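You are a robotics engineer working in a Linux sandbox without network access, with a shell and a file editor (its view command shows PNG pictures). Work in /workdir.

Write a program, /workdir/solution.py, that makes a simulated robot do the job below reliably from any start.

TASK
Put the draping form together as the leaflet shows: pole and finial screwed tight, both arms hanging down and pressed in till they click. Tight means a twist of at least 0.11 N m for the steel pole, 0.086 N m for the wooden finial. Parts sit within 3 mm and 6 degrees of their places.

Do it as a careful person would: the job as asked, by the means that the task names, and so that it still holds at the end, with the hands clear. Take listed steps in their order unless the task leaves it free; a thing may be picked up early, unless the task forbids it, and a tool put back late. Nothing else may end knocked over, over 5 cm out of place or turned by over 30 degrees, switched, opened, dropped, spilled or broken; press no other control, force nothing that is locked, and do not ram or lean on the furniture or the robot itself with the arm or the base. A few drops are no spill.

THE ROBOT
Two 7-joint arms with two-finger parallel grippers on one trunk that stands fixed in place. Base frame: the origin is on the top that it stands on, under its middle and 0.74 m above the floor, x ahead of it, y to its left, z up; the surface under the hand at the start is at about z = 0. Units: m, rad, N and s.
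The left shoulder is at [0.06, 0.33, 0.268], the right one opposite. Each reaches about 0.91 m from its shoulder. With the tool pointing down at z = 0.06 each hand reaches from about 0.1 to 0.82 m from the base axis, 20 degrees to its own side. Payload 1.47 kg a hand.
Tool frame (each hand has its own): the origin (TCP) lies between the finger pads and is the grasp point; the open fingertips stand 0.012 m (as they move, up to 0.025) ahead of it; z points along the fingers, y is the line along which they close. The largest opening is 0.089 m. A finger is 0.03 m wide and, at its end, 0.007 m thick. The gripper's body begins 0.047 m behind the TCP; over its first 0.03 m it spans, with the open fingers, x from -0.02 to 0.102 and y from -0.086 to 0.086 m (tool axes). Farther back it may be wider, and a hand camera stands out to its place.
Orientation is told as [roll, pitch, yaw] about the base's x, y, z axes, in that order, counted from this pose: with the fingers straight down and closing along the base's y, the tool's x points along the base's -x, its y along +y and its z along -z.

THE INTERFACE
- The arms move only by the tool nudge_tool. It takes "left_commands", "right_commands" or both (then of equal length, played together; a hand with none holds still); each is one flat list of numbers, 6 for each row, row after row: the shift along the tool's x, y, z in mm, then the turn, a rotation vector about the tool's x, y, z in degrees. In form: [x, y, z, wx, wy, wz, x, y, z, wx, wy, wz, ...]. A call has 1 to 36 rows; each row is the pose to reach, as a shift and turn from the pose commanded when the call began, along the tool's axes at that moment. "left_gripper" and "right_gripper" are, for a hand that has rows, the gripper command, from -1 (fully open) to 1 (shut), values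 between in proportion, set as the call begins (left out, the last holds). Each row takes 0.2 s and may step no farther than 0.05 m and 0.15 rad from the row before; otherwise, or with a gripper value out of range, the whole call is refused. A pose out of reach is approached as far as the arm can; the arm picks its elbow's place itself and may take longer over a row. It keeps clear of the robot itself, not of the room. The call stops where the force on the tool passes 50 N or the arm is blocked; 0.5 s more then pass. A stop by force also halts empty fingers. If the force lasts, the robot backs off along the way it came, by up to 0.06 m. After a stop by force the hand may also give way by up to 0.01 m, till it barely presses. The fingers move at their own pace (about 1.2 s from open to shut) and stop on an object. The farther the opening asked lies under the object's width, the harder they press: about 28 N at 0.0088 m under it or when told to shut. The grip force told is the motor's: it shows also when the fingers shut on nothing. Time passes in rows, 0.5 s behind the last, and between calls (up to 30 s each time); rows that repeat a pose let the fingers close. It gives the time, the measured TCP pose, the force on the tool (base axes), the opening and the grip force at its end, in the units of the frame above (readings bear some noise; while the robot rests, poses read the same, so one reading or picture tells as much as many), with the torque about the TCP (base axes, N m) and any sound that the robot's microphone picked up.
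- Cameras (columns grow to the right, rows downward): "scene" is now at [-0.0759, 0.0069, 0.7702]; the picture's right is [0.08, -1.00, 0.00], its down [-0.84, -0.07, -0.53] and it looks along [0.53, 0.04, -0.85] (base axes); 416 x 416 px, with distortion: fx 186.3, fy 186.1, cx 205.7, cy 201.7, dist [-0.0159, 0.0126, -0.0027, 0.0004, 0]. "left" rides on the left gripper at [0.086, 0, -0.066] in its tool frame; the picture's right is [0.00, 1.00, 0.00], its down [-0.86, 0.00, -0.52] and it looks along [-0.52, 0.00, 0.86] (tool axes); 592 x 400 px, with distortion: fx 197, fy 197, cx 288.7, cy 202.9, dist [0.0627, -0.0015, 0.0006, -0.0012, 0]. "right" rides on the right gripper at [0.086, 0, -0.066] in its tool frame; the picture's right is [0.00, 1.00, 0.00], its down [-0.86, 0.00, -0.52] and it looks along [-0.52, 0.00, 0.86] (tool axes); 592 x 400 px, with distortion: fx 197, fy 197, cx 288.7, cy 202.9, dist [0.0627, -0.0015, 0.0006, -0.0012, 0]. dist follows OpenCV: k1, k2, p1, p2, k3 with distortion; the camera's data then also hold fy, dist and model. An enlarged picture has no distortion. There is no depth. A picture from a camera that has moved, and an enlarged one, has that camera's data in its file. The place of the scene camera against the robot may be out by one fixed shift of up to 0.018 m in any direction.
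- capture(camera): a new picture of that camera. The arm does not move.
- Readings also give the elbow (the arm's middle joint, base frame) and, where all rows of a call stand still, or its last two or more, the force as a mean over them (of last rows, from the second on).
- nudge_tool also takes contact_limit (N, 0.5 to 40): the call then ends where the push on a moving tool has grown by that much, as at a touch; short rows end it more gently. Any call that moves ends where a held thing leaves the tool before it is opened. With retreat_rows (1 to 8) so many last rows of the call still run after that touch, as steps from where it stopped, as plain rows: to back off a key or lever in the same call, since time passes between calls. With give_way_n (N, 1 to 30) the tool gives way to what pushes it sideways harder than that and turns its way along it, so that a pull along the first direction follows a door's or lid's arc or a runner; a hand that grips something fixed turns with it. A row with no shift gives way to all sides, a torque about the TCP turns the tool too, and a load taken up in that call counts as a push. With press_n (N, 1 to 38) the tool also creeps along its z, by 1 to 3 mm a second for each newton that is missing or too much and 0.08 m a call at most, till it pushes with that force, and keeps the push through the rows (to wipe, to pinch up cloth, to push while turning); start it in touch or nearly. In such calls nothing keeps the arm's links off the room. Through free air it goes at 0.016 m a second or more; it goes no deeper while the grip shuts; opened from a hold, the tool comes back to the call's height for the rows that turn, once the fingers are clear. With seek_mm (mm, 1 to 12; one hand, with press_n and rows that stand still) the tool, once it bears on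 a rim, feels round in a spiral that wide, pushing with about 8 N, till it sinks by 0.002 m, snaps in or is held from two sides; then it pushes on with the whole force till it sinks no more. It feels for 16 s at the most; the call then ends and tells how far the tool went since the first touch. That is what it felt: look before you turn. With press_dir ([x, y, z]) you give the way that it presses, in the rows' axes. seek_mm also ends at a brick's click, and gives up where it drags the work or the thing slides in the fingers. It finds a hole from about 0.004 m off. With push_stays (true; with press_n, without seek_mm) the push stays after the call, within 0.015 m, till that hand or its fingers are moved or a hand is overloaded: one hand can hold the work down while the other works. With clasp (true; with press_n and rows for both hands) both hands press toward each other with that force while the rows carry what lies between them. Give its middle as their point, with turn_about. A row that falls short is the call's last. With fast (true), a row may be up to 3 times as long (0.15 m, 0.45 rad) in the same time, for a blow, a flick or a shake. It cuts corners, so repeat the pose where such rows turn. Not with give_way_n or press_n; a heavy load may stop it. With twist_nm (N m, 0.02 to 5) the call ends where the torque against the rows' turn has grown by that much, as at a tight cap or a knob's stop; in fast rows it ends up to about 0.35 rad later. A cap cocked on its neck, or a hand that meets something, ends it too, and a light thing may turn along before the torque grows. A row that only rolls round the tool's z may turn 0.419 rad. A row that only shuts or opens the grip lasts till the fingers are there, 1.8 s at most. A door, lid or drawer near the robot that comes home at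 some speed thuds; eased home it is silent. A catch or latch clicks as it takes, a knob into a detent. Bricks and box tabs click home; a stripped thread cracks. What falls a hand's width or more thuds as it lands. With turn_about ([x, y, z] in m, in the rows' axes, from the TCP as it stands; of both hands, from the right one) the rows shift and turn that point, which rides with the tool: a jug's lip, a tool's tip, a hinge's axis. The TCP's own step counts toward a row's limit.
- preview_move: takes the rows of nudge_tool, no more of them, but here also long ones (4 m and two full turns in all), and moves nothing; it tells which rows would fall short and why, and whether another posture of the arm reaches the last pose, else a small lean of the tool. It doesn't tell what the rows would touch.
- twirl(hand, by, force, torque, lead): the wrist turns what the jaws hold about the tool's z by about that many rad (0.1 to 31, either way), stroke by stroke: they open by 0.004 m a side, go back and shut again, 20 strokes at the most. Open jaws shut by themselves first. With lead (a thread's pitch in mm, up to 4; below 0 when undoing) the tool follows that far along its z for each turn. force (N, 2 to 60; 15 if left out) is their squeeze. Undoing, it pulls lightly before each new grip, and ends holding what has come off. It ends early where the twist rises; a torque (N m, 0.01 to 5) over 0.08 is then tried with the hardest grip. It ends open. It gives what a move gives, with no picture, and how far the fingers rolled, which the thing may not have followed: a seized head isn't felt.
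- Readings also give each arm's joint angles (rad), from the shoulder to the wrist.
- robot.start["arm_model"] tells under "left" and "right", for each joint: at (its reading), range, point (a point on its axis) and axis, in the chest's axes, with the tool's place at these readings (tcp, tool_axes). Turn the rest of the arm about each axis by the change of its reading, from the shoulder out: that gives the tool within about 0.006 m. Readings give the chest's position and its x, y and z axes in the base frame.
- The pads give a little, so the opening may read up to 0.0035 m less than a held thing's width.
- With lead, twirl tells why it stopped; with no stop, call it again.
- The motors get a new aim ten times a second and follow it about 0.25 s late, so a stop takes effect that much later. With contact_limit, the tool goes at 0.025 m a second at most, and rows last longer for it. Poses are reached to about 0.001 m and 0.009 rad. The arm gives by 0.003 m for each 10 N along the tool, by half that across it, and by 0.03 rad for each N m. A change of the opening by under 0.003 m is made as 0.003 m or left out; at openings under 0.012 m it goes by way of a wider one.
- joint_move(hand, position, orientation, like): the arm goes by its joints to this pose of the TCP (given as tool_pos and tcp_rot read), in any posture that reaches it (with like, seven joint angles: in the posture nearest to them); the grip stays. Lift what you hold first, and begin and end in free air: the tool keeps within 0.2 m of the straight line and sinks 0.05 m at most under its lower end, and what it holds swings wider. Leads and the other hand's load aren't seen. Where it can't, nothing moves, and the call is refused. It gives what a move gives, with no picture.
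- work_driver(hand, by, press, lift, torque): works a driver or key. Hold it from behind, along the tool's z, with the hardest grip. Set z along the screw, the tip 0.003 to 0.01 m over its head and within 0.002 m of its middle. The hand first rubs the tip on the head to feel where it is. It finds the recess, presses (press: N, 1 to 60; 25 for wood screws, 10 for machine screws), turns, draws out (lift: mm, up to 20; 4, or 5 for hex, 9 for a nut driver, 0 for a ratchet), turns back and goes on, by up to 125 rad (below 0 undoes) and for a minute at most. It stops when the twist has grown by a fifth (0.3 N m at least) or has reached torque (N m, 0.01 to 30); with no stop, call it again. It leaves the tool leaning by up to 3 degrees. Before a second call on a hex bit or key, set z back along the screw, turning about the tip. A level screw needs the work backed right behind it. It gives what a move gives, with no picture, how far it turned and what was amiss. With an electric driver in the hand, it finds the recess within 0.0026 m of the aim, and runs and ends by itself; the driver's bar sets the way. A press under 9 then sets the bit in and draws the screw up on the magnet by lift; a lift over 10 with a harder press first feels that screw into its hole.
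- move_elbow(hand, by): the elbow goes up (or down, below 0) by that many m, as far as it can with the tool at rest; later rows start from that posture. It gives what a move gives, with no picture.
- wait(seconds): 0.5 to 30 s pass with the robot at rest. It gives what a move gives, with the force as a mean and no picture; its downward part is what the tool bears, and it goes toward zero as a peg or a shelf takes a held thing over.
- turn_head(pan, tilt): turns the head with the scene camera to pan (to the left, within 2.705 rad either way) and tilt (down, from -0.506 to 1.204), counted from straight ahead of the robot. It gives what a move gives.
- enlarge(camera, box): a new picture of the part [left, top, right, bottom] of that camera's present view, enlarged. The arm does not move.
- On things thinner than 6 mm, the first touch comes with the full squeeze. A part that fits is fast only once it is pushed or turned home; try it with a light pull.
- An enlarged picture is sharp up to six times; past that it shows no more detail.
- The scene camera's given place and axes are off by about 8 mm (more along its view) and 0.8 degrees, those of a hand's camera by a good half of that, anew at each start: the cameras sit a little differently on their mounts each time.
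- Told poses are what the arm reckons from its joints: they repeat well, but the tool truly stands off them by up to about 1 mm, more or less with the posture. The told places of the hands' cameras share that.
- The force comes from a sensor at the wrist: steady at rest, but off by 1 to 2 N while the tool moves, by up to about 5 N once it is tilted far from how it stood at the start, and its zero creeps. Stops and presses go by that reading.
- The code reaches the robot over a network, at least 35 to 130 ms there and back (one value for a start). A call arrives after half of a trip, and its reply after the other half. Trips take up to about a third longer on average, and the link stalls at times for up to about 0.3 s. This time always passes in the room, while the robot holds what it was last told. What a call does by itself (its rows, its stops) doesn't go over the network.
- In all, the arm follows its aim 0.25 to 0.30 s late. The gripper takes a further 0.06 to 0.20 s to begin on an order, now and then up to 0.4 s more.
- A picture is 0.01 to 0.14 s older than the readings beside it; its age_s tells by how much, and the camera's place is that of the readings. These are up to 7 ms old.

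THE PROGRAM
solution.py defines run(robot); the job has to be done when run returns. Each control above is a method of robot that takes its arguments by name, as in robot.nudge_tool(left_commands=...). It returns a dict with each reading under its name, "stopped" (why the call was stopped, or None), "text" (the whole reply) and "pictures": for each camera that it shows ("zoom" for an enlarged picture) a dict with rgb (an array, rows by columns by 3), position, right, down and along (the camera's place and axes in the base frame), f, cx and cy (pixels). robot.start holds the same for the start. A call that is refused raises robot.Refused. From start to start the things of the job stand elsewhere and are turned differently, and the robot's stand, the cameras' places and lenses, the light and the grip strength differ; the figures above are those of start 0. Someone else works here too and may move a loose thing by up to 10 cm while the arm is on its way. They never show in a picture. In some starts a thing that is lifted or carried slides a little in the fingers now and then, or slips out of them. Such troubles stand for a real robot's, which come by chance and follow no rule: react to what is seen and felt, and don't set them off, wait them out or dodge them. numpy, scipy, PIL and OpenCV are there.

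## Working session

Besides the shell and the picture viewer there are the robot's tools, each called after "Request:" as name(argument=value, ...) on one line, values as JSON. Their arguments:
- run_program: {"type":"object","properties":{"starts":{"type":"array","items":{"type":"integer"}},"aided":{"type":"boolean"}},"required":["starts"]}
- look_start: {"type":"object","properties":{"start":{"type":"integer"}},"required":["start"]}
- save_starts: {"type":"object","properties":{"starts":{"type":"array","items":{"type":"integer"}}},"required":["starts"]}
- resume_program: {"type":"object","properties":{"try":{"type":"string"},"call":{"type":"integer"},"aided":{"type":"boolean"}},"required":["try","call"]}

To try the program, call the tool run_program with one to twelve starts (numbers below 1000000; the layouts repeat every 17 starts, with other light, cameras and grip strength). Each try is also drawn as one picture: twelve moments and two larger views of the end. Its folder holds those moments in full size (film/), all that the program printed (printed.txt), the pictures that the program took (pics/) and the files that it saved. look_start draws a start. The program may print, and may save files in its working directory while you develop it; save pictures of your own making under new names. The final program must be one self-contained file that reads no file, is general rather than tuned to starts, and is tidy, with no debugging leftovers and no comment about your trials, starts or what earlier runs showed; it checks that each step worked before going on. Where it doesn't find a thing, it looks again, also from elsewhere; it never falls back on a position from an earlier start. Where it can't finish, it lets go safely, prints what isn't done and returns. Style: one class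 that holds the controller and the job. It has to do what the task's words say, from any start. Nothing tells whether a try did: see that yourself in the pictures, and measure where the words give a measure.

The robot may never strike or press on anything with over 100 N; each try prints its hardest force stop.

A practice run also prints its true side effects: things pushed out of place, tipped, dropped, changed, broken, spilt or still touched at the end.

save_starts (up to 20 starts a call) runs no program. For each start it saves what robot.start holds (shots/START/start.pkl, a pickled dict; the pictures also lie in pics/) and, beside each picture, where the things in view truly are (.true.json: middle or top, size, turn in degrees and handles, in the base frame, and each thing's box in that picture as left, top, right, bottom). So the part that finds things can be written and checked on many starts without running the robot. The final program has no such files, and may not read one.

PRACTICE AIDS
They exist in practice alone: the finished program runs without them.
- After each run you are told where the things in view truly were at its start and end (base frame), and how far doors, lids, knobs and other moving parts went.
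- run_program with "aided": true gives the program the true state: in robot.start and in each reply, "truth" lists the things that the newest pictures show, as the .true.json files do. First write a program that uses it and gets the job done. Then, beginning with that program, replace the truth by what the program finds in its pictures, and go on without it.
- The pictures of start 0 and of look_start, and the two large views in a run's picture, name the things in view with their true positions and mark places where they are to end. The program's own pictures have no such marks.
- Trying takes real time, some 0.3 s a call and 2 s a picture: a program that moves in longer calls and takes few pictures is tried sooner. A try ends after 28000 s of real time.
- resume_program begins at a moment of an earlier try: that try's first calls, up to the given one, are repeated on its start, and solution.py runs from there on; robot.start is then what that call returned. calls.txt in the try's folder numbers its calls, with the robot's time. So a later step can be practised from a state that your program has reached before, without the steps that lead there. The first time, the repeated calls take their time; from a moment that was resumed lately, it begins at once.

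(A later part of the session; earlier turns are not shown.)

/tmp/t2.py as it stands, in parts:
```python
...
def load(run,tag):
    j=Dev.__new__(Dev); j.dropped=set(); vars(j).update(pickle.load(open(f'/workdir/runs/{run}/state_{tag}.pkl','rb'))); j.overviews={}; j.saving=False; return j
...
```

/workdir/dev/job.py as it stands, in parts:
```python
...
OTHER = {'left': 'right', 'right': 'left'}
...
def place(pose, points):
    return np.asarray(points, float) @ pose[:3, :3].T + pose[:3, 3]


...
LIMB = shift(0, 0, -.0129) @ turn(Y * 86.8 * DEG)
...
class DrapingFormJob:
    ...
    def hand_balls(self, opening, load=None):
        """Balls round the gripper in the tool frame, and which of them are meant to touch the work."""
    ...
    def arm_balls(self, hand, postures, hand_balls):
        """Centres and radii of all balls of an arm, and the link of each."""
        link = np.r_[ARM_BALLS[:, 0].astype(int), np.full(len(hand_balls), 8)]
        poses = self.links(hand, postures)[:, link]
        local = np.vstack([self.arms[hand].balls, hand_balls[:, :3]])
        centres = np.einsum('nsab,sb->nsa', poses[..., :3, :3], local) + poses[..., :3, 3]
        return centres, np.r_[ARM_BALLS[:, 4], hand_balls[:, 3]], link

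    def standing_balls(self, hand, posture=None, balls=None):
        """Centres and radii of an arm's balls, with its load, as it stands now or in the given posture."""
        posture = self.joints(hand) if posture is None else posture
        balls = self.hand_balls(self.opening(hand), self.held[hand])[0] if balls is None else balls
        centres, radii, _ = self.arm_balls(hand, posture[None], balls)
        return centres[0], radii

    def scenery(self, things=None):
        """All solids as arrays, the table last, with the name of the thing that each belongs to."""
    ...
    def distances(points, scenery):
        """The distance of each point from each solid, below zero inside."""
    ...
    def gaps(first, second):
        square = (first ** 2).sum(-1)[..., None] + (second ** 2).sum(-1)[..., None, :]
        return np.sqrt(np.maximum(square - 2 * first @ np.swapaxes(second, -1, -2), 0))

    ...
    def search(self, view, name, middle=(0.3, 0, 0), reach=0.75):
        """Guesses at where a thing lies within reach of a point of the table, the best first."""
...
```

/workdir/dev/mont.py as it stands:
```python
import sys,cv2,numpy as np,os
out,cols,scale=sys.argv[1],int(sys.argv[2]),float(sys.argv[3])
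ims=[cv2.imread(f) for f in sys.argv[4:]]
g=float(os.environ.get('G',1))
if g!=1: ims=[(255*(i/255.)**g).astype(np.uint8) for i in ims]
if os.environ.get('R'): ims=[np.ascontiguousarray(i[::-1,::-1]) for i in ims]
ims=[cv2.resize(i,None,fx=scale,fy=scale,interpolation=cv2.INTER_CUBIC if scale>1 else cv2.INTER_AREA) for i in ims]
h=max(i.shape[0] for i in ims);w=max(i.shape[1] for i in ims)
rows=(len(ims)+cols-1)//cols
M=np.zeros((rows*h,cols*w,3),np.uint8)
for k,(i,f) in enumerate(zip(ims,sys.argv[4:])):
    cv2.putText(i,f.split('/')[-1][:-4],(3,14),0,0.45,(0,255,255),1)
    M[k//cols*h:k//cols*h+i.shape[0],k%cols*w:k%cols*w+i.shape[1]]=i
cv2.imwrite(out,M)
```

```bash
cd /workdir; cat src/35_finding.py; cat dev/sh.sh dev/raw.py; cat /tmp/t2.py /tmp/r.py
```

```text
    # ---- Finding things ----

    @staticmethod
    def likeness(view, colour):
        """How near each pixel comes to a colour, from 0 to 1. The bluest part of the picture is taken for the table."""
        if not hasattr(view, 'tints'):
            red, green, blue = np.log(cv2.GaussianBlur(view.rgb.astype(np.float32), (0, 0), 0.8) + 4).transpose(2, 0, 1)
            tints = np.dstack([red - green, blue - green, green])
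            view.tints = tints - np.median(tints[blue - red >= np.percentile(blue - red, 75)], axis=0)
        middle, spread = np.array(COLOURS[colour], np.float32)
        return 1 / (1 + ((((view.tints - middle) / spread) ** 2).sum(axis=2) / 5) ** 3)

    def sample(self, view, image, points, outside=0.0):
        """The values of an image of this view where these points of the room appear."""
        spots = self.pixels(view.lens, place(inverse(self.eye(view)), points)).clip(-9, 9999)
        return ndimage.map_coordinates(image, np.moveaxis(spots, -1, 0)[::-1], order=0, cval=outside)

    def covered(self, view, names=()):
        """The part of a picture that the robot or one of the named things takes up."""
        mask, inward = np.zeros(view.rgb.shape[:2], np.uint8), inverse(self.eye(view))
        ball = unit(np.random.default_rng(0).normal(size=(150, 3)))
        clouds = [centre + radius * ball for centre, radius in zip(*view.balls)]
        for cloud in clouds + [place(self.things[name], self.kind(name).points) for name in names]:
            cloud = place(inward, cloud)
            if cloud[:, 2].min() > 0.02:
                cv2.fillConvexPoly(mask, cv2.convexHull(self.pixels(view.lens, cloud).astype(np.int32)), 1)
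        return mask > 0

    def find_table(self, view):
        """Finds the table's top. The room's walls run along its far edge and its right one."""
        votes = np.where(self.covered(view), 0, (self.likeness(view, 'table') > 0.5) - 0.15).astype(np.float32)
        steps = np.arange(-1.3, 1.3, 0.01)
        grid = np.dstack([*np.meshgrid(steps, steps), np.zeros((len(steps),) * 2)])
        best = -np.inf
        for angle in np.arange(-140, -39, 1.5) * DEG:
            sums = cv2.boxFilter(self.sample(view, votes, place(turn(Z * angle), grid)), -1,
                                 tuple(np.rint(TABLE_SIZE / 0.01).astype(int).tolist()), borderType=cv2.BORDER_CONSTANT)
            if sums.max() > best:
                best, self.table = sums.max(), turn(Z * angle) @ shift(grid.reshape(-1, 3)[sums.argmax()])
        right, far = TABLE_SIZE / 2
        self.walls = [box((-2, far, 0), (2, 2, 2), self.table), box((right + 0.05, -2, 0), (2, 2, 2), self.table)]

    def on_table(self, spots, margin=0.0):
        return (np.abs(place(inverse(self.table), spots)[..., :2]) < TABLE_SIZE / 2 - margin).all(axis=-1)

    def attitudes(self, name):
        """All the ways in which a thing can rest on the table with its middle over the origin."""
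        kind, poses = self.kind(name), []
        for rest in kind.rests:
            span = kind.period if abs(rest[2, 2]) > 0.999 else 2 * np.pi
            reach = np.linalg.norm(place(rest, kind.points - kind.middle)[:, :2], axis=1).max()
            count = int(span * reach / (2.5 * kind.grain)) + 1
            poses += [self.resting(name, turn(Z * span * index / count) @ rest, np.zeros(3)) for index in range(count)]
        return poses

    def colour_map(self, view, name, scale):
        """Where a picture looks like a thing; what is known to be something else is left undecided.

        Bare steel has little colour of its own, so it has to stand out from what is round it as well."""
        colour = self.kind(name).colour
        likeness = self.likeness(view, colour)
        if colour == 'steel':
            around = cv2.medianBlur(view.rgb, 2 * int(np.clip(0.02 * scale, 2, 60)) + 1)
            step = np.log(cv2.GaussianBlur(view.rgb.astype(np.float32), (0, 0), 0.8) + 4) - np.log(around + np.float32(4))
            likeness *= 1 - np.exp(-((step[..., 0] - step[..., 2]) / 0.13) ** 2 - (step[..., 1] / 0.22) ** 2)
        others = [other for other, pose in self.things.items() if pose is not None and other != name
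                  and self.kind(other).colour in (colour, 'paper') and self.kind(other).colour != 'steel']
        return np.where(self.covered(view, others), 0.2, likeness).astype(np.float32)

    def placements(self, view, name, colours, spots, blur):
        """Poses at these spots of the table in which a thing matches the colours and the edges, the best first."""
        kind, inward, found = self.kind(name), inverse(self.eye(view)), []
        soft = cv2.GaussianBlur(cv2.dilate(colours, np.ones((int(blur) + 1,) * 2)), (0, 0), blur / 2)
        wide = cv2.dilate(soft, np.ones((int(blur * (1 + 2 * kind.radius / kind.grain)),) * 2))
        spots = spots[self.sample(view, wide, spots + kind.middle[2] * Z * (len(kind.rests) == 1)) > 0.4]
        for attitude in self.attitudes(name):
            left = spots
            for number, least in ((3, 0.15), (12, 0.25), (48, 0.3)):
                shade = self.sample(view, soft, left[:, None] + place(attitude, kind.samples[:number]), 0.2).mean(axis=1)
                left, shade = left[shade > least], shade[shade > least]
            for _ in range(3):
                if not len(left):
                    break
                best = left[shade.argmax()]
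                near = np.linalg.norm(left - best, axis=1) < 0.08
                tried = np.flatnonzero(near)[np.argsort(-shade[near])[:200]]
                edge, share, normals = self.outline(view, kind.skin, inward @ shift(best) @ attitude, spacing=3 * blur)
                if len(edge) > 8:
                    ends = place(attitude, kind.skin.edges[edge, :2])
                    points = place(inward, (ends[:, 0] + share[:, None] * (ends[:, 1] - ends[:, 0]))[:, None] + left[tried])
                    contrast = self.contrast(view, self.pixels(view.lens, points), normals, blur)
                    merit = shade[tried] * np.minimum(contrast / 0.4, 1).mean(axis=0)
                    found.append((merit.max(), shift(left[tried[merit.argmax()]]) @ attitude))
                left, shade = left[~near], shade[~near]
        return [pose for _, pose in sorted(found, key=lambda item: -item[0])]

    def search(self, view, name, middle=(0.3, 0, 0), reach=0.75):
        """Guesses at where a thing lies within reach of a point of the table, the best first."""
        kind = self.kind(name)
        scale = view.lens[0, 0] / np.linalg.norm(self.eye(view)[:3, 3] - middle)
        blur = float(np.clip(np.rint(0.6 * kind.grain * scale), 1, 12))
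        colours = self.colour_map(view, name, scale)
        steps = np.arange(-reach, reach, kind.grain)
        spots = np.stack(np.meshgrid(steps + middle[0], steps + middle[1], [0]), -1).reshape(-1, 3)
        spots, guesses = spots[self.on_table(spots, 0 if name in self.dropped else 0.04)], []
        for pose in self.perches(view, name) or self.placements(view, name, colours, spots, blur):
            rivals = [guess for guess in guesses
                      if np.linalg.norm(place(guess.pose, kind.middle) - place(pose, kind.middle)) < 0.6 * kind.radius]
            if len(guesses) < 12 and len(rivals) < 4 and all(
                    np.linalg.norm(rotation_vector(inverse(rival.pose) @ pose)) > 0.5 for rival in rivals):
                guesses.append(self.loose_guess(name, pose))
        for guess in guesses:
            self.fit([view], [guess], [max(step * blur, 2.5) for step in (4, 2.5, 1.5, 0.8, 0)])
            guess.merit = guess.score * self.distinctness(view, guess, colours, blur) * self.likelihood(guess)
        return sorted(guesses, key=lambda guess: -guess.merit)

    def distinctness(self, view, guess, colours, blur):
        """How much more a picture has a thing's colour within the guess's outline than just outside it."""
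        kind, inward = self.kind(guess.names[0]), inverse(self.eye(view)) @ guess.pose
        mask = np.zeros(colours.shape, np.uint8)
        corners = self.pixels(view.lens, place(inward, kind.points)).clip(-9999, 9999)
        cv2.fillConvexPoly(mask, cv2.convexHull(corners.astype(np.int32)), 1)
        rim = cv2.dilate(mask, np.ones((int(8 * blur) + 1,) * 2)) > cv2.dilate(mask, np.ones((int(2 * blur) + 1,) * 2))
        inside = self.sample(view, cv2.dilate(colours, np.ones((3, 3))), place(guess.pose, kind.samples), 0.2).mean()
        return np.sqrt(max(inside - colours[rim].sum() / max(rim.sum(), 1), 0))

    def likelihood(self, guess):
        """Less than one for a part that lies otherwise than such parts are laid out."""
        return 1 if guess.names[0].split()[0] in ('arm', 'finial') or guess.pose[2, 2] > 0.99 else 0.8

    def perches(self, view, name):
        """The pose of the pole on a peg of its block, as a list that is empty unless the picture shows it there."""
        if name != 'pole' or self.things.get('block') is None:
            return []
        pole = self.best_fit([view], [self.loose_guess(name, self.things['block'] @ shift(along, 0, .016))
                                      for along in (-.03, .03)], (14, 8, 4, 2.5))
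        return [pole.pose] * int(pole.score > 0.5 and pole.count > 15)

    def loose_guess(self, name, pose):
        """A guess for a thing that rests on the table."""
        kind = self.kind(name)
        if name.startswith('arm'):
            return self.guess(name, pose, (5, 5, .3, 12, 0, 4), pivot=shift(place(pose @ LIMB, (0, 0, -.075))) @ turn(Z * bearing((pose @ LIMB)[:3, 2])))
        upright = abs(pose[2, 2]) > 0.99
        return self.guess(name, pose, (kind.grain / MM * 2,) * 2 + ((.3, 0, 0, 5 * (kind.period > 0)) if upright else (.5, 3, 3, 8)))

    def overview(self, vantage, scale=3):
        """A picture of the table from the head, or of a part of it from a hand held high; None if there is none."""
        if vantage not in self.overviews:
            camera, spot = vantage
            for hand in HANDS:
                if hand != camera:
                    self.park(hand)
            if spot is None:
                view = self.panorama(camera, [(x, y, z) for x in (0, .75) for y in (-.6, .6) for z in (0, .27)], scale)
            else:
                view = None if self.held[camera] else self.look_at(
                    camera, np.array(spot), .25, self.lookouts(np.array(spot), (.48, .54), np.array([62, 74, 86]) * DEG, AROUND), THINGS)
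            self.overviews[vantage] = view
        return self.overviews[vantage]

    def locate(self, names):
        """Looks for things all over the table: from the head, and from the hands for as long as one is in doubt."""
        merits = dict.fromkeys(names, 0.35)
        self.things.update(dict.fromkeys(names))
        self.lost |= set(names)
        for vantage in VANTAGES:
            doubtful = [name for name in names if merits[name] < 0.6]
            view = self.overview(vantage) if doubtful else None
            for name in doubtful if view is not None else ():
                for guess in self.search(view, name)[:1]:
                    self.note('  located', vantage[0], name, guess.merit, guess.pose[:3, 3])
                    if guess.merit > merits[name]:
                        merits[name], self.things[name] = guess.merit, guess.pose
        self.lost -= set(names)

    def confirmed(self, view, name):
        """A thing's pose as fitted anew to a picture, and whether the picture agrees with it; None if it can't tell."""
        guess = self.loose_guess(name, self.things[name])
        self.fit([view], [guess], (14, 8, 4, 2.5))
        return guess.pose, None if guess.count < 12 or 0.3 < guess.score < 0.55 else guess.score > 0.3

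    def loose(self):
        return [name for name in THINGS if self.things.get(name) is not None and name not in self.form]

    def align_head(self):
        """Finds how the head's camera really sits, from the foot as a hand's camera has measured it."""
        view = self.overview(VANTAGES[0])
        for seen in self.search(view, 'foot', self.things['foot'][:3, 3], 0.07)[:1]:
            self.mounts['scene'] = inverse(view.told) @ shift((self.things['foot'] - seen.pose)[:3, 3]) @ self.eye(view)
            self.fit([view], [self.guess('foot', self.things['foot'], np.zeros(6))], camera='scene')

    def survey(self):
        """Finds the table and all that is on it, and checks the cameras against each other."""
        self.find_table(self.capture('scene'))
        self.lost, self.overviews = set(THINGS), {}
        for hand in HANDS:
            self.slide(hand, Z * max(0.45 - self.tool(hand)[2, 3], 0), step=0.04)
        self.call('turn_head', pan=0, tilt=1.0)
        self.lenses['scene'] = self.call('capture', camera='scene')['pictures']['scene']
        self.locate(['foot'])
        if self.things['foot'] is None:
            raise Setback('the foot was not found')
        middle = self.things['foot'][:3, 3]
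        view = self.look_from_near(middle, 0.16, 0, ['foot'])
        for guess in self.search(view, 'foot', middle, 0.07)[:1] if view is not None else ():
            self.things['foot'] = guess.pose
            self.align_head()
        self.locate(THINGS[1:])
        self.mark('located')
        if any(self.things[name] is None for name in ('leaflet', 'torso', 'pole', 'cage')):
            raise Setback('not all of the tall things were found')
        for hand in HANDS:
            self.calibrate(hand)
        self.align_head()
        self.locate(THINGS[1:])

    def refresh(self):
        """Checks in a new picture from the head that all is where it was, and looks for what is not."""
        self.overviews = {}
        view = self.overview(VANTAGES[0], scale=2)
        self.overviews = {}
        form = self.form_guess((6, 6, .5, 0, 0, 0))
        self.fit([view], [form])
        moved = [name for name in THINGS if name not in self.form and self.holder(name) is None
                 and (self.things[name] is None or self.confirmed(view, name)[1] is False)]
        self.note('refresh', form.score, form.count, (form.pose - self.things['foot'])[:3, 3] / MM, moved)
        if form.count > 30 and form.score < 0.3:
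            self.find_form()
        self.locate(moved)

    def find_form(self):
        stack = {name: self.things.pop(name) for name in self.form}
        self.locate(['foot'])
        found = self.things['foot']
        self.things.update(stack)
        if found is None:
            raise Setback('the foot was not found')
        self.move_form(found)

    def inspect(self, name):
        """Measures from close by, and from two sides, where a loose thing is and how it lies."""
        self.things[name] = None if self.things[name] is None else self.find_lying(name)
        if self.things[name] is None and name in self.dropped:
            self.things[name] = self.find_caught(name)
        if self.things[name] is None:
            raise Setback(f'the {name} was not found')

    def find_lying(self, name):
        """The pose of a thing on the table, near where it is thought to be; None if it is not there."""
        kind, views, guesses = self.kind(name), [], []
        for reach in (0.12, 0.04):
            middle = place(self.things[name], kind.middle)
            view = self.look_from_near(middle, kind.radius, 0.8 * reach - 0.01, [name, 'block'], *views)
            if view is None:
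                break
            if not views:
                self.update_neighbours(view, name)
            views.append(view)
            guesses += [guess for guess in self.search(view, name, middle * (1, 1, 0), reach)[:4] if guess.merit > 0.2]
            if not guesses:
                break
            self.things[name] = guesses[0].pose
        for guess in guesses:
            guess.spread[2] = 5 * MM if name in ('finial', 'pole') else guess.spread[2]
            if name in self.dropped and self.distances(place(guess.pose, kind.points), self.scenery({name: None}))[:, :-1].min() < 0:
                guess.spread[2:5] = np.maximum(guess.spread[2:5], (5 * MM, 6 * DEG, 6 * DEG))
            self.fit(views, [guess], (30, 20, 14, 8, 4, 2.5))
        best = max(guesses, key=lambda guess: (guess.score + guess.worst) * self.likelihood(guess), default=None)
        best = best and self.polish(views, best)
        self.note('inspected', name, np.array([guess.score for guess in guesses] + [0]), best and best.worst, best and best.pose[:3, 3], best and best.pose[:3, 2])
        return best.pose if best is not None and best.worst > 0.4 else None

    def most_coloured(self, views, name, spots):
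        """Of some points of the room, the one that has a part's colour in the most pictures."""
        kind, votes = self.kind(name), []
        for view in views:
            blur = 0.4 * kind.radius * view.lens[0, 0] / np.linalg.norm(self.eye(view)[:3, 3] - spots.mean(axis=0))
            votes.append(self.sample(view, cv2.GaussianBlur(self.likeness(view, kind.colour), (0, 0), blur), spots))
        return spots[np.sort(votes, axis=0)[-3:].prod(axis=0).argmax()]

    def hiding_places(self, name):
        """Where a dropped part may be if it is not on the table: on its seat, or where its colour shows on other things."""
        kind = self.kind(name)
        if name in SEATS and SEATS[name][0] in self.form:
            yield place(self.seat(name), kind.middle)
        if name in ('ring', 'plate', 'finial'):
            points = np.concatenate([place(self.things[other], self.kind(other).points) for other in self.form + self.loose()
                                     if self.kind(other).colour not in (kind.colour, 'paper')])
            views = [view for view in map(self.overview, VANTAGES) if view is not None]
            yield self.most_coloured(views, name, self.random.normal(self.random.choice(points, 50000), kind.radius / 2))

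    def find_caught(self, name):
        """The pose of a dropped part that has fallen on to its seat or is caught on something; None if none is seen."""
        kind = self.kind(name)
        for spot in self.hiding_places(name):
            views = []
            for _ in range(2):
                view = self.look_from_near(spot, kind.radius, 0.03, self.form, *views, elevations=(25, 40, 55))
                views += [view] * (view is not None)
            if len(views) < 2:
                continue
            if kind.colour not in ('steel', 'linen'):
                spot = self.most_coloured(views, name, self.random.normal(spot, 0.012, (5000, 3)))
            best = self.best_fit(views, [self.guess(name, shift(spot) @ turn(Z * angle) @ turn(Y * tilt) @ shift(-kind.middle),
                                                    (4, 4, 4, 10, 10, 10)) for tilt in AROUND[:13:2] for angle in AROUND[::3]],
                                 (30, 20, 14, 8, 4, 2.5))
            colour = min(self.sample(view, self.likeness(view, kind.colour), place(best.pose, kind.samples)).mean() for view in views)
            self.note('caught', name, best.worst, best.count, colour, best.pose[:3, 3], best.pose[:3, 2])
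            if best.worst > 0.42 and colour > 0.25:
                return best.pose
        return None

    def update_neighbours(self, view, name):
        """Takes from a close picture of one thing what it shows of the others."""
        for other in self.loose():
            pose, agreed = self.confirmed(view, other)
            if agreed and other != name:
                self.things[other] = pose
            elif (name, other) == ('pole', 'block'):
                for guess in self.search(view, other, pose[:3, 3], 0.12)[:1]:
                    self.things[other] = guess.pose if guess.merit > 0.5 else self.things[other]
f() { awk -v a=$2 -v b=$3 '{n=substr($2,2)+0; if (n>=a && n<=b) print}' /workdir/runs/$1/log.txt | grep -v "  best\|MARK\|  option\|squeeze\|relax" | sed 's/^\[[0-9]* //; s/ c[0-9]*\]//' | cut -c1-150; }
m() { d=/workdir/runs/$1; c=$2; s=$3; shift 3; fs=(); for p in "$@"; do fs+=($d/fit_$p*); done; python3 /workdir/dev/mont.py /tmp/a.png $c $s "${fs[@]}"; }
import sys,re
f,a,b=sys.argv[1],int(sys.argv[2]),int(sys.argv[3]); hand=sys.argv[4]
for blk in re.split(r'(?m)^#(?=\d+ )',open('/workdir/runs/%s/replies.txt'%f).read())[1:]:
    n=int(blk.split()[0])
    if a<=n<=b:
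        g=lambda k:(re.search(hand+'_'+k+r': (.*)',blk) or [0,''])[1]
        print(blk.splitlines()[0][:44].replace('nudge_tool','n'),g('tool_pos'),g('tcp_rot'),'F',g('force'),'T',g('torque'),g('grip_width'),*[l[:60] for l in blk.splitlines() if l.startswith(('heard','stopped'))])
exec(open('/workdir/dev/tools.py').read())
def load(run,tag):
    j=Dev.__new__(Dev); j.dropped=set(); vars(j).update(pickle.load(open(f'/workdir/runs/{run}/state_{tag}.pkl','rb'))); j.overviews={}; j.saving=False; return j
if __name__=='__main__':
  for tag in ('step1','step5','step10'):
    j=load('029_start74',tag); n='arm 2'
    print(tag,j.awkward(n),[(round(c,1),h,round(g.penalty,1)) for c,h,g in j.pick_options(n,j.grips(n))][:8])
exec(open('/workdir/dev/tools.py').read())
import glob,re
def selfd(j,hand,a,b):
    P=a+np.linspace(0,1,21)[:,None]*(b-a)
    C,R,L=j.arm_balls(hand,P,j.hand_balls(.04)[0])
    G=j.gaps(C,C)-R[:,None]-R
    out=[]
    for A,B in (((8,),(0,1)),((8,),(2,3)),((8,),(4,5)),((6,),(0,1)),((6,),(2,3)),((5,),(0,1,2))):
        out.append(G[:,np.isin(L,A)][:,:,np.isin(L,B)].min(axis=(1,2)))
    sc=j.scenery({n:None for n in j.things}); D=j.distances(C,sc)-R[:,None]
    post=[i for i,n in enumerate(sc.names) if n not in('table','wall','unseen')]
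    out.append(D[:,L>=2][:,:,post].min(axis=(1,2)))
    T=j.links(hand,P)[:,8,:3,3]
    return np.array(out),T,sc.names
seen=set()
for d in sorted(glob.glob('/workdir/runs/02[6-9]*')):
    recs=sorted(glob.glob(d+'/rec_*.pkl'))
    if not recs: continue
    R=re.split(r'\n(?=#\d+ )',open(d+'/replies.txt').read()); R={int(r.split()[0][1:]):r for r in R}
    j,_=rec(d[14:],int(recs[-1][-8:-4])); j.lost=set()
    for l in open(d+'/log.txt'):
        m=re.match(r'\[\d+ #(\d+) c\d+\] REFUSED (.*?) \[(.*)\] \[(.*)\]',l)
        if not m or (d,m[1]) in seen: continue
        seen.add((d,m[1])); a,b=(np.array(m[k].split(),float) for k in (3,4)); n=int(m[1])
        while 'left_joint' not in R[n]: n-=1
        hand=min(HANDS,key=lambda h:np.abs(np.array(eval(re.search(h+r'_joint angles: (\[.*?\])',R[n])[1]))-a).max())
        o,T,names=selfd(j,hand,a,b)
        print(d[14:].replace('start',''),m[1],hand[0],m[2][:12],'start',(o[:,0]*1000).astype(int),'min',(o.min(1)*1000).astype(int),'z %.2f %.2f'%(T[0,2],T[-1,2]),'q6 %.2f %.2f'%(a[5],b[5]))
print(names)
```

```bash
cd /workdir; source dev/sh.sh; f 034_start91 1280 1345 | cut -c1-260
```

```text
#1283 inspected arm 2 [0.7271 0.7264 0.4395 0.4375 0.7264 0.7348 0.4261 0.4511 0] 0.7487 [0.1865 -0.2516 0.024] [-0.0678 -0.5826 0.81]
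#1283   spin right 2.411 -3.142 1
#1291 upper 0.8296 373 [-0.6379 -0.3834 -0.2246] [-0.0919 0.1269 -0.1125]
#1294 spun -180 [-0.3 -0.6 -0.5] [0.11 -0.07 0]
#1297 upper 0.7933 371 [0.0445 0.3056 -0.2308] [-0.71 -1.05 0.27]
#1305 close look arm 2 0.8923 0.8923 173 [-1.71 -0.25 0.41]
#1307 close look arm 2 0.9315 0.9186 336 [-0.197 0.2156 0.2893]
#1309 SETBACK the second arm the fingers were held up on their way to the arm 2
#1310 REFUSED False [1.93 0.73 -0.80 1.59 0.84 1.33 -2.43] [1.88 0.66 -0.85 1.52 0.96 1.28 -2.42]
#1320 refresh 0.744 332 [-2.26 3.47 -0.00] []
#1328 inspected arm 2 [0.8549 0.7764 0.5041 0.5065 0.8676 0.801 0.5546 0.4711 0] 0.8067 [0.1838 -0.2521 0.0247] [-0.0742 -0.6095 0.7893]
#1328   spin right 1.871 0 1
#1330 STRAYED None [2.50 -1.06 0.24 1.74 -0.35 1.49 -0.54] [0.03 -0.95 -0.42 1.62 1.65 2.65 -1.74]
#1338 close look arm 2 0.92 0.92 173 [0.3645 0.4938 0.8755]
#1340 close look arm 2 0.9279 0.917 336 [0.0324 0.1177 0.0741]
#1342 SETBACK the second arm the fingers were held up on their way to the arm 2
```

```bash
cd /workdir; python3 dev/raw.py 034_start91 1304 1310 left; python3 - <<'E'
import re
R=re.split(r'(?m)^#(?=\d+ )',open('/workdir/runs/034_start91/replies.txt').read())[1:]
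for r in R:
    if int(r.split()[0]) in (1309,1342): print(r[:1500])
E
ls runs/034_start91 | grep state | head -50
```

```text
1304 n {} [0.1312, -0.2345, 0.1036] [-0.002, 0.349, -0.171] F [0.0, -0.2, -0.3] T [0.06, -0.01, 0.01] 0.0347
1305 enlarge {'camera': 'left', 'box': [127,   F  T  
1306 n {} [0.1297, -0.2353, 0.0635] [-0.002, 0.35, -0.169] F [-0.2, -0.6, -0.3] T [0.11, -0.04, -0.01] 0.0347
1307 enlarge {'camera': 'left', 'box': [82,    F  T  
1308 n {} [0.1294, -0.2355, 0.0585] [-0.002, 0.35, -0.169] F [-0.2, -0.3, -0.4] T [0.08, -0.03, 0.0] 0.0347
1309 n {'contact_limit': 5} [0.1294, -0.2355, 0.0575] [-0.002, 0.349, -0.171] F [-0.2, -0.5, -0.5] T [0.1, -0.02, 0.0] 0.0347
1310 n {'contact_limit': 10} [0.131, -0.234, 0.1034] [-0.002, 0.347, -0.171] F [-0.1, -0.5, -0.5] T [0.1, -0.01, -0.01] 0.0347
1309 nudge_tool {'contact_limit': 5}
time_s: 1990.1
left_tool_pos: [0.1294, -0.2355, 0.0575]
left_tcp_rot: [-0.002, 0.349, -0.171]
left_force: [-0.2, -0.5, -0.5]
left_torque: [0.1, -0.02, 0.0]
left_grip_width: 0.0347
left_finger_force: 0.0
left_joint angles: [1.909, 0.803, -0.759, 1.604, 0.888, 1.257, -2.475]
left_elbow: [0.0149, 0.0941, 0.444]
left hand out of reach, approached as far as the arm can: row 2 (row 2: the arm would meet the robot's body; short by 0.007 m and 0.0 rad)
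right_tool_pos: [0.2998, -0.3299, 0.56]
right_tcp_rot: [0.002, -0.002, -0.789]
right_force: [-0.2, -0.4, -0.9]
right_torque: [0.09, -0.03, -0.04]
right_grip_width: 0.0471
right_finger_force: 0.1
right_joint angles: [1.114, -0.597, -0.468, 1.421, -0.33, 2.238, -1.845]
right_elbow: [0.0259, -0.4529, 0.5369]
left joints allow a turn about the tool's z of: [0.0, -0.175]
chest position: [-0.0002, -0.0001, 0.2681]
chest axes: [[1.0, 0.0, 0.0], [0.0, 1.0, 0.0], [0.0, 0.0, 1.0]]
head pan, tilt: [0.0, 1.0]

1342 nudge_tool {'contact_limit': 5}
time_s: 2043.7
left_tool_pos: [0.1293, -0.235, 0.0568]
left_tcp_rot: [0.003, 0.349, -0.176]
left_force: [0.3, -0.7, -0.2]
left_torque: [0.11, 0.04, -0.01]
left_grip_width: 0.0347
left_finger_force: 0.0
left_joint angles: [1.911, 0.81, -0.763, 1.599, 0.888, 1.265, -2.478]
left_elbow: [0.0149, 0.0928, 0.4429]
left hand out of reach, approached as far as the arm can: row 2 (row 2: the arm would meet the robot's body; short by 0.007 m and 0.0 rad)
right_tool_pos: [0.2998, -0.3303, 0.5597]
right_tcp_rot: [0.002, -0.002, -2.36]
right_force: [-0.2, -0.2, -0.9]
right_torque: [0.05, -0.01, -0.03]
right_grip_width: 0.0471
right_finger_force: 0.0
right_joint angles: [1.377, -0.675, -0.515, 1.401, -0.429, 2.304, -0.119]
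right_elbow: [0.0569, -0.48, 0.525]
left joints allow a turn about the tool's z of: [0.0, -0.175]
chest position: [-0.0002, -0.0001, 0.2681]
chest axes: [[1.0, 0.0, 0.0], [0.0, 1.0, 0.0], [0.0, 0.0, 1.0]]
head pan, tilt: [0.0, 1.0]

state_arm 1_offered.pkl
state_cage_taken.pkl
state_finial_on.pkl
state_finial_taken.pkl
state_located.pkl
state_plate_taken.pkl
state_pole_taken.pkl
state_ring_taken.pkl
state_setback_10_0.pkl
state_setback_10_1.pkl
state_setback_10_2.pkl
state_setback_10_3.pkl
state_setback_11_0.pkl
state_setback_11_1.pkl
state_setback_11_10.pkl
state_setback_11_11.pkl
state_setback_11_12.pkl
state_setback_11_13.pkl
state_setback_11_2.pkl
state_setback_11_3.pkl
state_setback_11_4.pkl
state_setback_11_5.pkl
state_setback_11_6.pkl
state_setback_11_7.pkl
state_setback_11_8.pkl
state_setback_11_9.pkl
state_setback_4_0.pkl
state_setback_4_1.pkl
state_setback_5_0.pkl
state_setback_9_0.pkl
state_step0.pkl
state_step1.pkl
state_step10.pkl
state_step2.pkl
state_step3.pkl
state_step4.pkl
state_step5.pkl
state_step6.pkl
state_step7.pkl
state_step8.pkl
state_step9.pkl
state_torso_taken.pkl
```

```bash
cd /workdir; cat > /tmp/t3.py <<'E'
exec(open('/tmp/t2.py').read().split("if __name__")[0])
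j=load('034_start91','setback_11_0')
q=np.array([1.909, 0.803, -0.759, 1.604, 0.888, 1.257, -2.475])
C,R,L=j.arm_balls('left',q[None],j.hand_balls(.035)[0]); C=C[0]
C2,R2=j.standing_balls('right')
G=j.gaps(C,C2)-R[:,None]-R2
for k in np.argsort(G.ravel())[:6]:
    a,b=np.unravel_index(k,G.shape); print('ball',a,L[a],C[a].round(3),R[a],'other',b,C2[b].round(3),R2[b],G[a,b].round(4))
sc=j.scenery({n:None for n in j.things}); D=j.distances(C,sc)-R[:,None]
print(sc.names, D[L>=2].min(0).round(3), L[L>=2][D[L>=2].argmin(0)])
print(j.things['arm 2'][:3,3], place(j.things['arm 2']@LIMB,[(0,0,0),(0,0,-.16)]))
print({n:p[:3,3].round(3).tolist() for n,p in j.things.items() if p is not None})
print(j.arms['right'].points[0])
E
python3 /tmp/t3.py; grep -h "would meet" runs/0[23]*/replies.txt | sed 's/row [0-9]*//g; s/short by.*//' | sort | uniq -c; grep -c "would meet" runs/0[23]*/replies.txt | grep -v ":0"
```

```text
ball 50 8 [ 0.116 -0.258  0.056] 0.009 other 0 [ 0.06  -0.33   0.028] 0.064 0.0227
ball 49 8 [ 0.113 -0.254  0.044] 0.007 other 0 [ 0.06  -0.33   0.028] 0.064 0.0229
ball 42 8 [ 0.139 -0.294  0.11 ] 0.012 other 1 [ 0.06  -0.33   0.108] 0.052 0.0229
ball 47 8 [ 0.131 -0.261  0.05 ] 0.009 other 0 [ 0.06  -0.33   0.028] 0.064 0.0292
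ball 46 8 [ 0.128 -0.257  0.039] 0.007 other 0 [ 0.06  -0.33   0.028] 0.064 0.0294
ball 51 8 [ 0.121 -0.259  0.069] 0.009 other 0 [ 0.06  -0.33   0.028] 0.064 0.0295
['room' 'room' 'room' 'room' 'room' 'room' 'table'] [0.176 0.163 0.05  0.177 0.328 0.315 0.032] [8 8 3 4 6 8 8]
[ 0.1846 -0.2517  0.0247] [[ 0.1854 -0.245   0.0136]
 [ 0.0278 -0.2176  0.0088]]
{'foot': [0.172, 0.086, -0.001], 'leaflet': [0.622, 0.201, 0.0], 'torso': [0.165, 0.084, 0.171], 'block': [0.22, 0.274, -0.0], 'pole': [0.172, 0.086, 0.029], 'cage': [0.172, 0.086, 0.092], 'ring': [0.172, 0.086, 0.044], 'finial': [0.161, 0.086, 0.425], 'plate': [0.161, 0.086, 0.416], 'arm 1': [0.117, 0.13, 0.356], 'arm 2': [0.185, -0.252, 0.025]}
[ 0.0597 -0.3301  0.2681]
      4 left hand out of reach, approached as far as the arm can:  (: the arm would meet the other arm; 
     17 left hand out of reach, approached as far as the arm can:  (: the arm would meet the robot's body; 
      2 right hand out of reach, approached as far as the arm can:  (: the arm would meet the robot's body; 
runs/028_start69/replies.txt:3
runs/029_start74/replies.txt:2
runs/034_start84/replies.txt:4
runs/034_start91/replies.txt:14
```

```bash
cd /workdir; source dev/sh.sh; ls runs/034_start91 | grep -v "^fit_\|^state\|^rec_"; ls runs/034_start91/film
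```

```text
calls.txt
film
film.png
log.txt
pics
printed.txt
replies.txt
solution.py
00_0s.png
01_85s.png
02_229s.png
03_534s.png
04_724s.png
05_1094s.png
06_1423s.png
07_1738s.png
08_2053s.png
09_2275s.png
10_2532s.png
11_2742s.png
```

```bash
cd /workdir; cat > /tmp/t4.py <<'E'
exec(open('/tmp/t2.py').read().split("if __name__")[0])
import re
for run in ('028_start69','029_start74','034_start84'):
    j=load(run,'step0')
    R=re.split(r'(?m)^#(?=\d+ )',open(f'/workdir/runs/{run}/replies.txt').read())[1:]
    for r in R:
        m=re.search(r'(left|right) hand out of reach.*would meet (.*)',r)
        if not m: continue
        h=m[1]; o=OTHER[h]
        g=lambda h,k: eval(re.search(h+'_'+k+r': (.*)',r)[1])
        C,Rr,L=j.arm_balls(h,np.array([g(h,'joint angles')]),j.hand_balls(g(h,'grip_width'))[0]); C=C[0]
        C2,R2,L2=j.arm_balls(o,np.array([g(o,'joint angles')]),j.hand_balls(g(o,'grip_width'))[0]); C2=C2[0]
        G=j.gaps(C,C2)-Rr[:,None]-R2
        a,b=np.unravel_index(G.argmin(),G.shape)
        print(run,r.split('\n')[0][:40],h,m[2][:50],'| ball',a,L[a],'other',b,L2[b],G[a,b].round(4))
E
python3 /tmp/t4.py; source dev/sh.sh; f 034_start84 795 900
```

```text
028_start69 187 nudge_tool {'contact_limit': 5} left the robot's body; short by 0.005 m and 0.0 rad) | ball 11 3 other 7 2 0.156
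028_start69 210 nudge_tool {'contact_limit': 5} left the robot's body; short by 0.007 m and 0.0 rad) | ball 11 3 other 7 2 0.1563
028_start69 234 nudge_tool {'contact_limit': 5} left the robot's body; short by 0.005 m and 0.0 rad) | ball 11 3 other 7 2 0.162
029_start74 816 nudge_tool {'contact_limit': 5} right the robot's body; short by 0.004 m and 0.0 rad) | ball 19 5 other 5 2 0.3255
029_start74 943 nudge_tool {'contact_limit': 5} right the robot's body; short by 0.007 m and 0.0 rad) | ball 19 5 other 5 2 0.3366
034_start84 843 nudge_tool {} left the other arm; short by 0.023 m and 0.07 rad) | ball 33 8 other 10 3 0.0277
034_start84 844 nudge_tool {} left the other arm; short by 0.025 m and 0.07 rad) | ball 33 8 other 10 3 0.0277
034_start84 845 nudge_tool {} left the other arm; short by 0.007 m and 0.07 rad) | ball 33 8 other 10 3 0.0277
034_start84 846 nudge_tool {} left the other arm; short by 0.005 m and 0.07 rad) | ball 33 8 other 10 3 0.0277
#800 refresh 0.663 323 [4.70 2.43 0.03] []
#809 inspected arm 2 [0.7749 0.697 0.5135 0.4823 0.7272 0.7083 0.499 0.5368 0] 0.4751 [0.2249 -0.1207 0.0252] [0.0665 -0.5764 0.8145]
#809   spin right 2.643 1.309 1
#809   spin left 1.98 None None
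#818 upper 0.714 431 [1.49 0.67 -0.05] [-0.07 -0.52 3.83]
#821 spun 75 [-0.8 0.9 0.3] [-0.13 -0.01 0.02]
#824 upper 0.7138 429 [-0.0714 -0.0221 -0.073] [-0.1067 -0.0237 -0.448]
#830 STRAYED None [1.76 -0.03 -0.24 2.19 -0.24 1.14 -0.67] [1.43 -0.03 0.09 2.19 -0.24 1.14 -0.68]
#830 REFUSED False [1.43 -0.03 0.09 2.19 -0.24 1.14 -0.68] [1.45 -0.03 0.08 2.14 -0.24 1.14 -0.68]
#833 close look arm 2 0.8483 0.8483 182 [1.52 -0.48 -0.64]
#835 close look arm 2 0.8405 0.8201 371 [-0.0882 0.5867 0.5289]
#838 closed arm 2 0.0223 27.8 [-0.50 -0.20 2.10]
#840 load arm 2 0.8388 154 [0.98 0.22 1.51] [0.4721 0.8015 -0.0262]
#841   hand over 58 [2.42 2.60 2.96 3.15]
#842 REFUSED True [1.59 -0.34 -0.03 2.23 0.16 1.13 -0.98] [1.22 -0.44 -0.37 1.65 0.66 1.33 -0.93]
#844 STRAYED None [1.40 -0.39 -0.20 1.94 0.41 1.23 -0.96] [1.53 -0.36 -0.11 2.13 0.25 1.18 -0.97]
#844 REFUSED True [1.53 -0.36 -0.11 2.13 0.25 1.18 -0.97] [1.18 -0.25 -0.33 1.86 1.03 1.47 -0.57]
#845 STRAYED None [1.47 -0.35 -0.14 2.08 0.38 1.22 -0.90] [1.53 -0.36 -0.11 2.13 0.25 1.18 -0.97]
#845 REFUSED True [1.53 -0.36 -0.11 2.13 0.25 1.18 -0.97] [1.35 -0.35 -0.22 2.17 0.61 1.31 -0.78]
#846 STRAYED None [1.47 -0.36 -0.15 2.14 0.37 1.22 -0.91] [1.53 -0.36 -0.11 2.13 0.25 1.18 -0.97]
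#850 load arm 2 0.8025 157 [1.70 -1.42 -1.88] [1.63 -0.19 -0.67]
#854 taker sees 0.9368 95 [-0.38 -1.58 -1.08]
#856 closed arm 2 0.0236 27.9 [-2.60 1.30 2.10]
#860 handed 0.8233 303 [0.0228 0.0524 -0.548] [-3.10 0.54 -0.58]
#865 load arm 2 0.8011 120 [3.68 -1.13 1.37] [0.1291 -0.8502 -0.0625]
#872 upper 0.7459 242 [0.4891 -0.0923 0.0539] [-0.1497 -0.2078 0.0531]
#875 line up 0.7608 93 0.6081 200 [0.4828 -0.327 -0.0659] [7.21 0.57 -2.14]
#883 line up 0.7081 183 0.6401 392 [0.2359 -0.0749 -0.2825] [-1.96 1.71 0.55]
#889 entered [0 0] [-0.48 -0.17 -3.71] [0.7508 0.4674 0.2897] [-1.40 1.50 1.80]
#894 upper 0.9298 234 [0.0858 -0.6694 -0.0617] [-0.02 -0.19 -3.56]
#897 holding 61 None 0.0384 [0.1 -0.3 -0.2]
```

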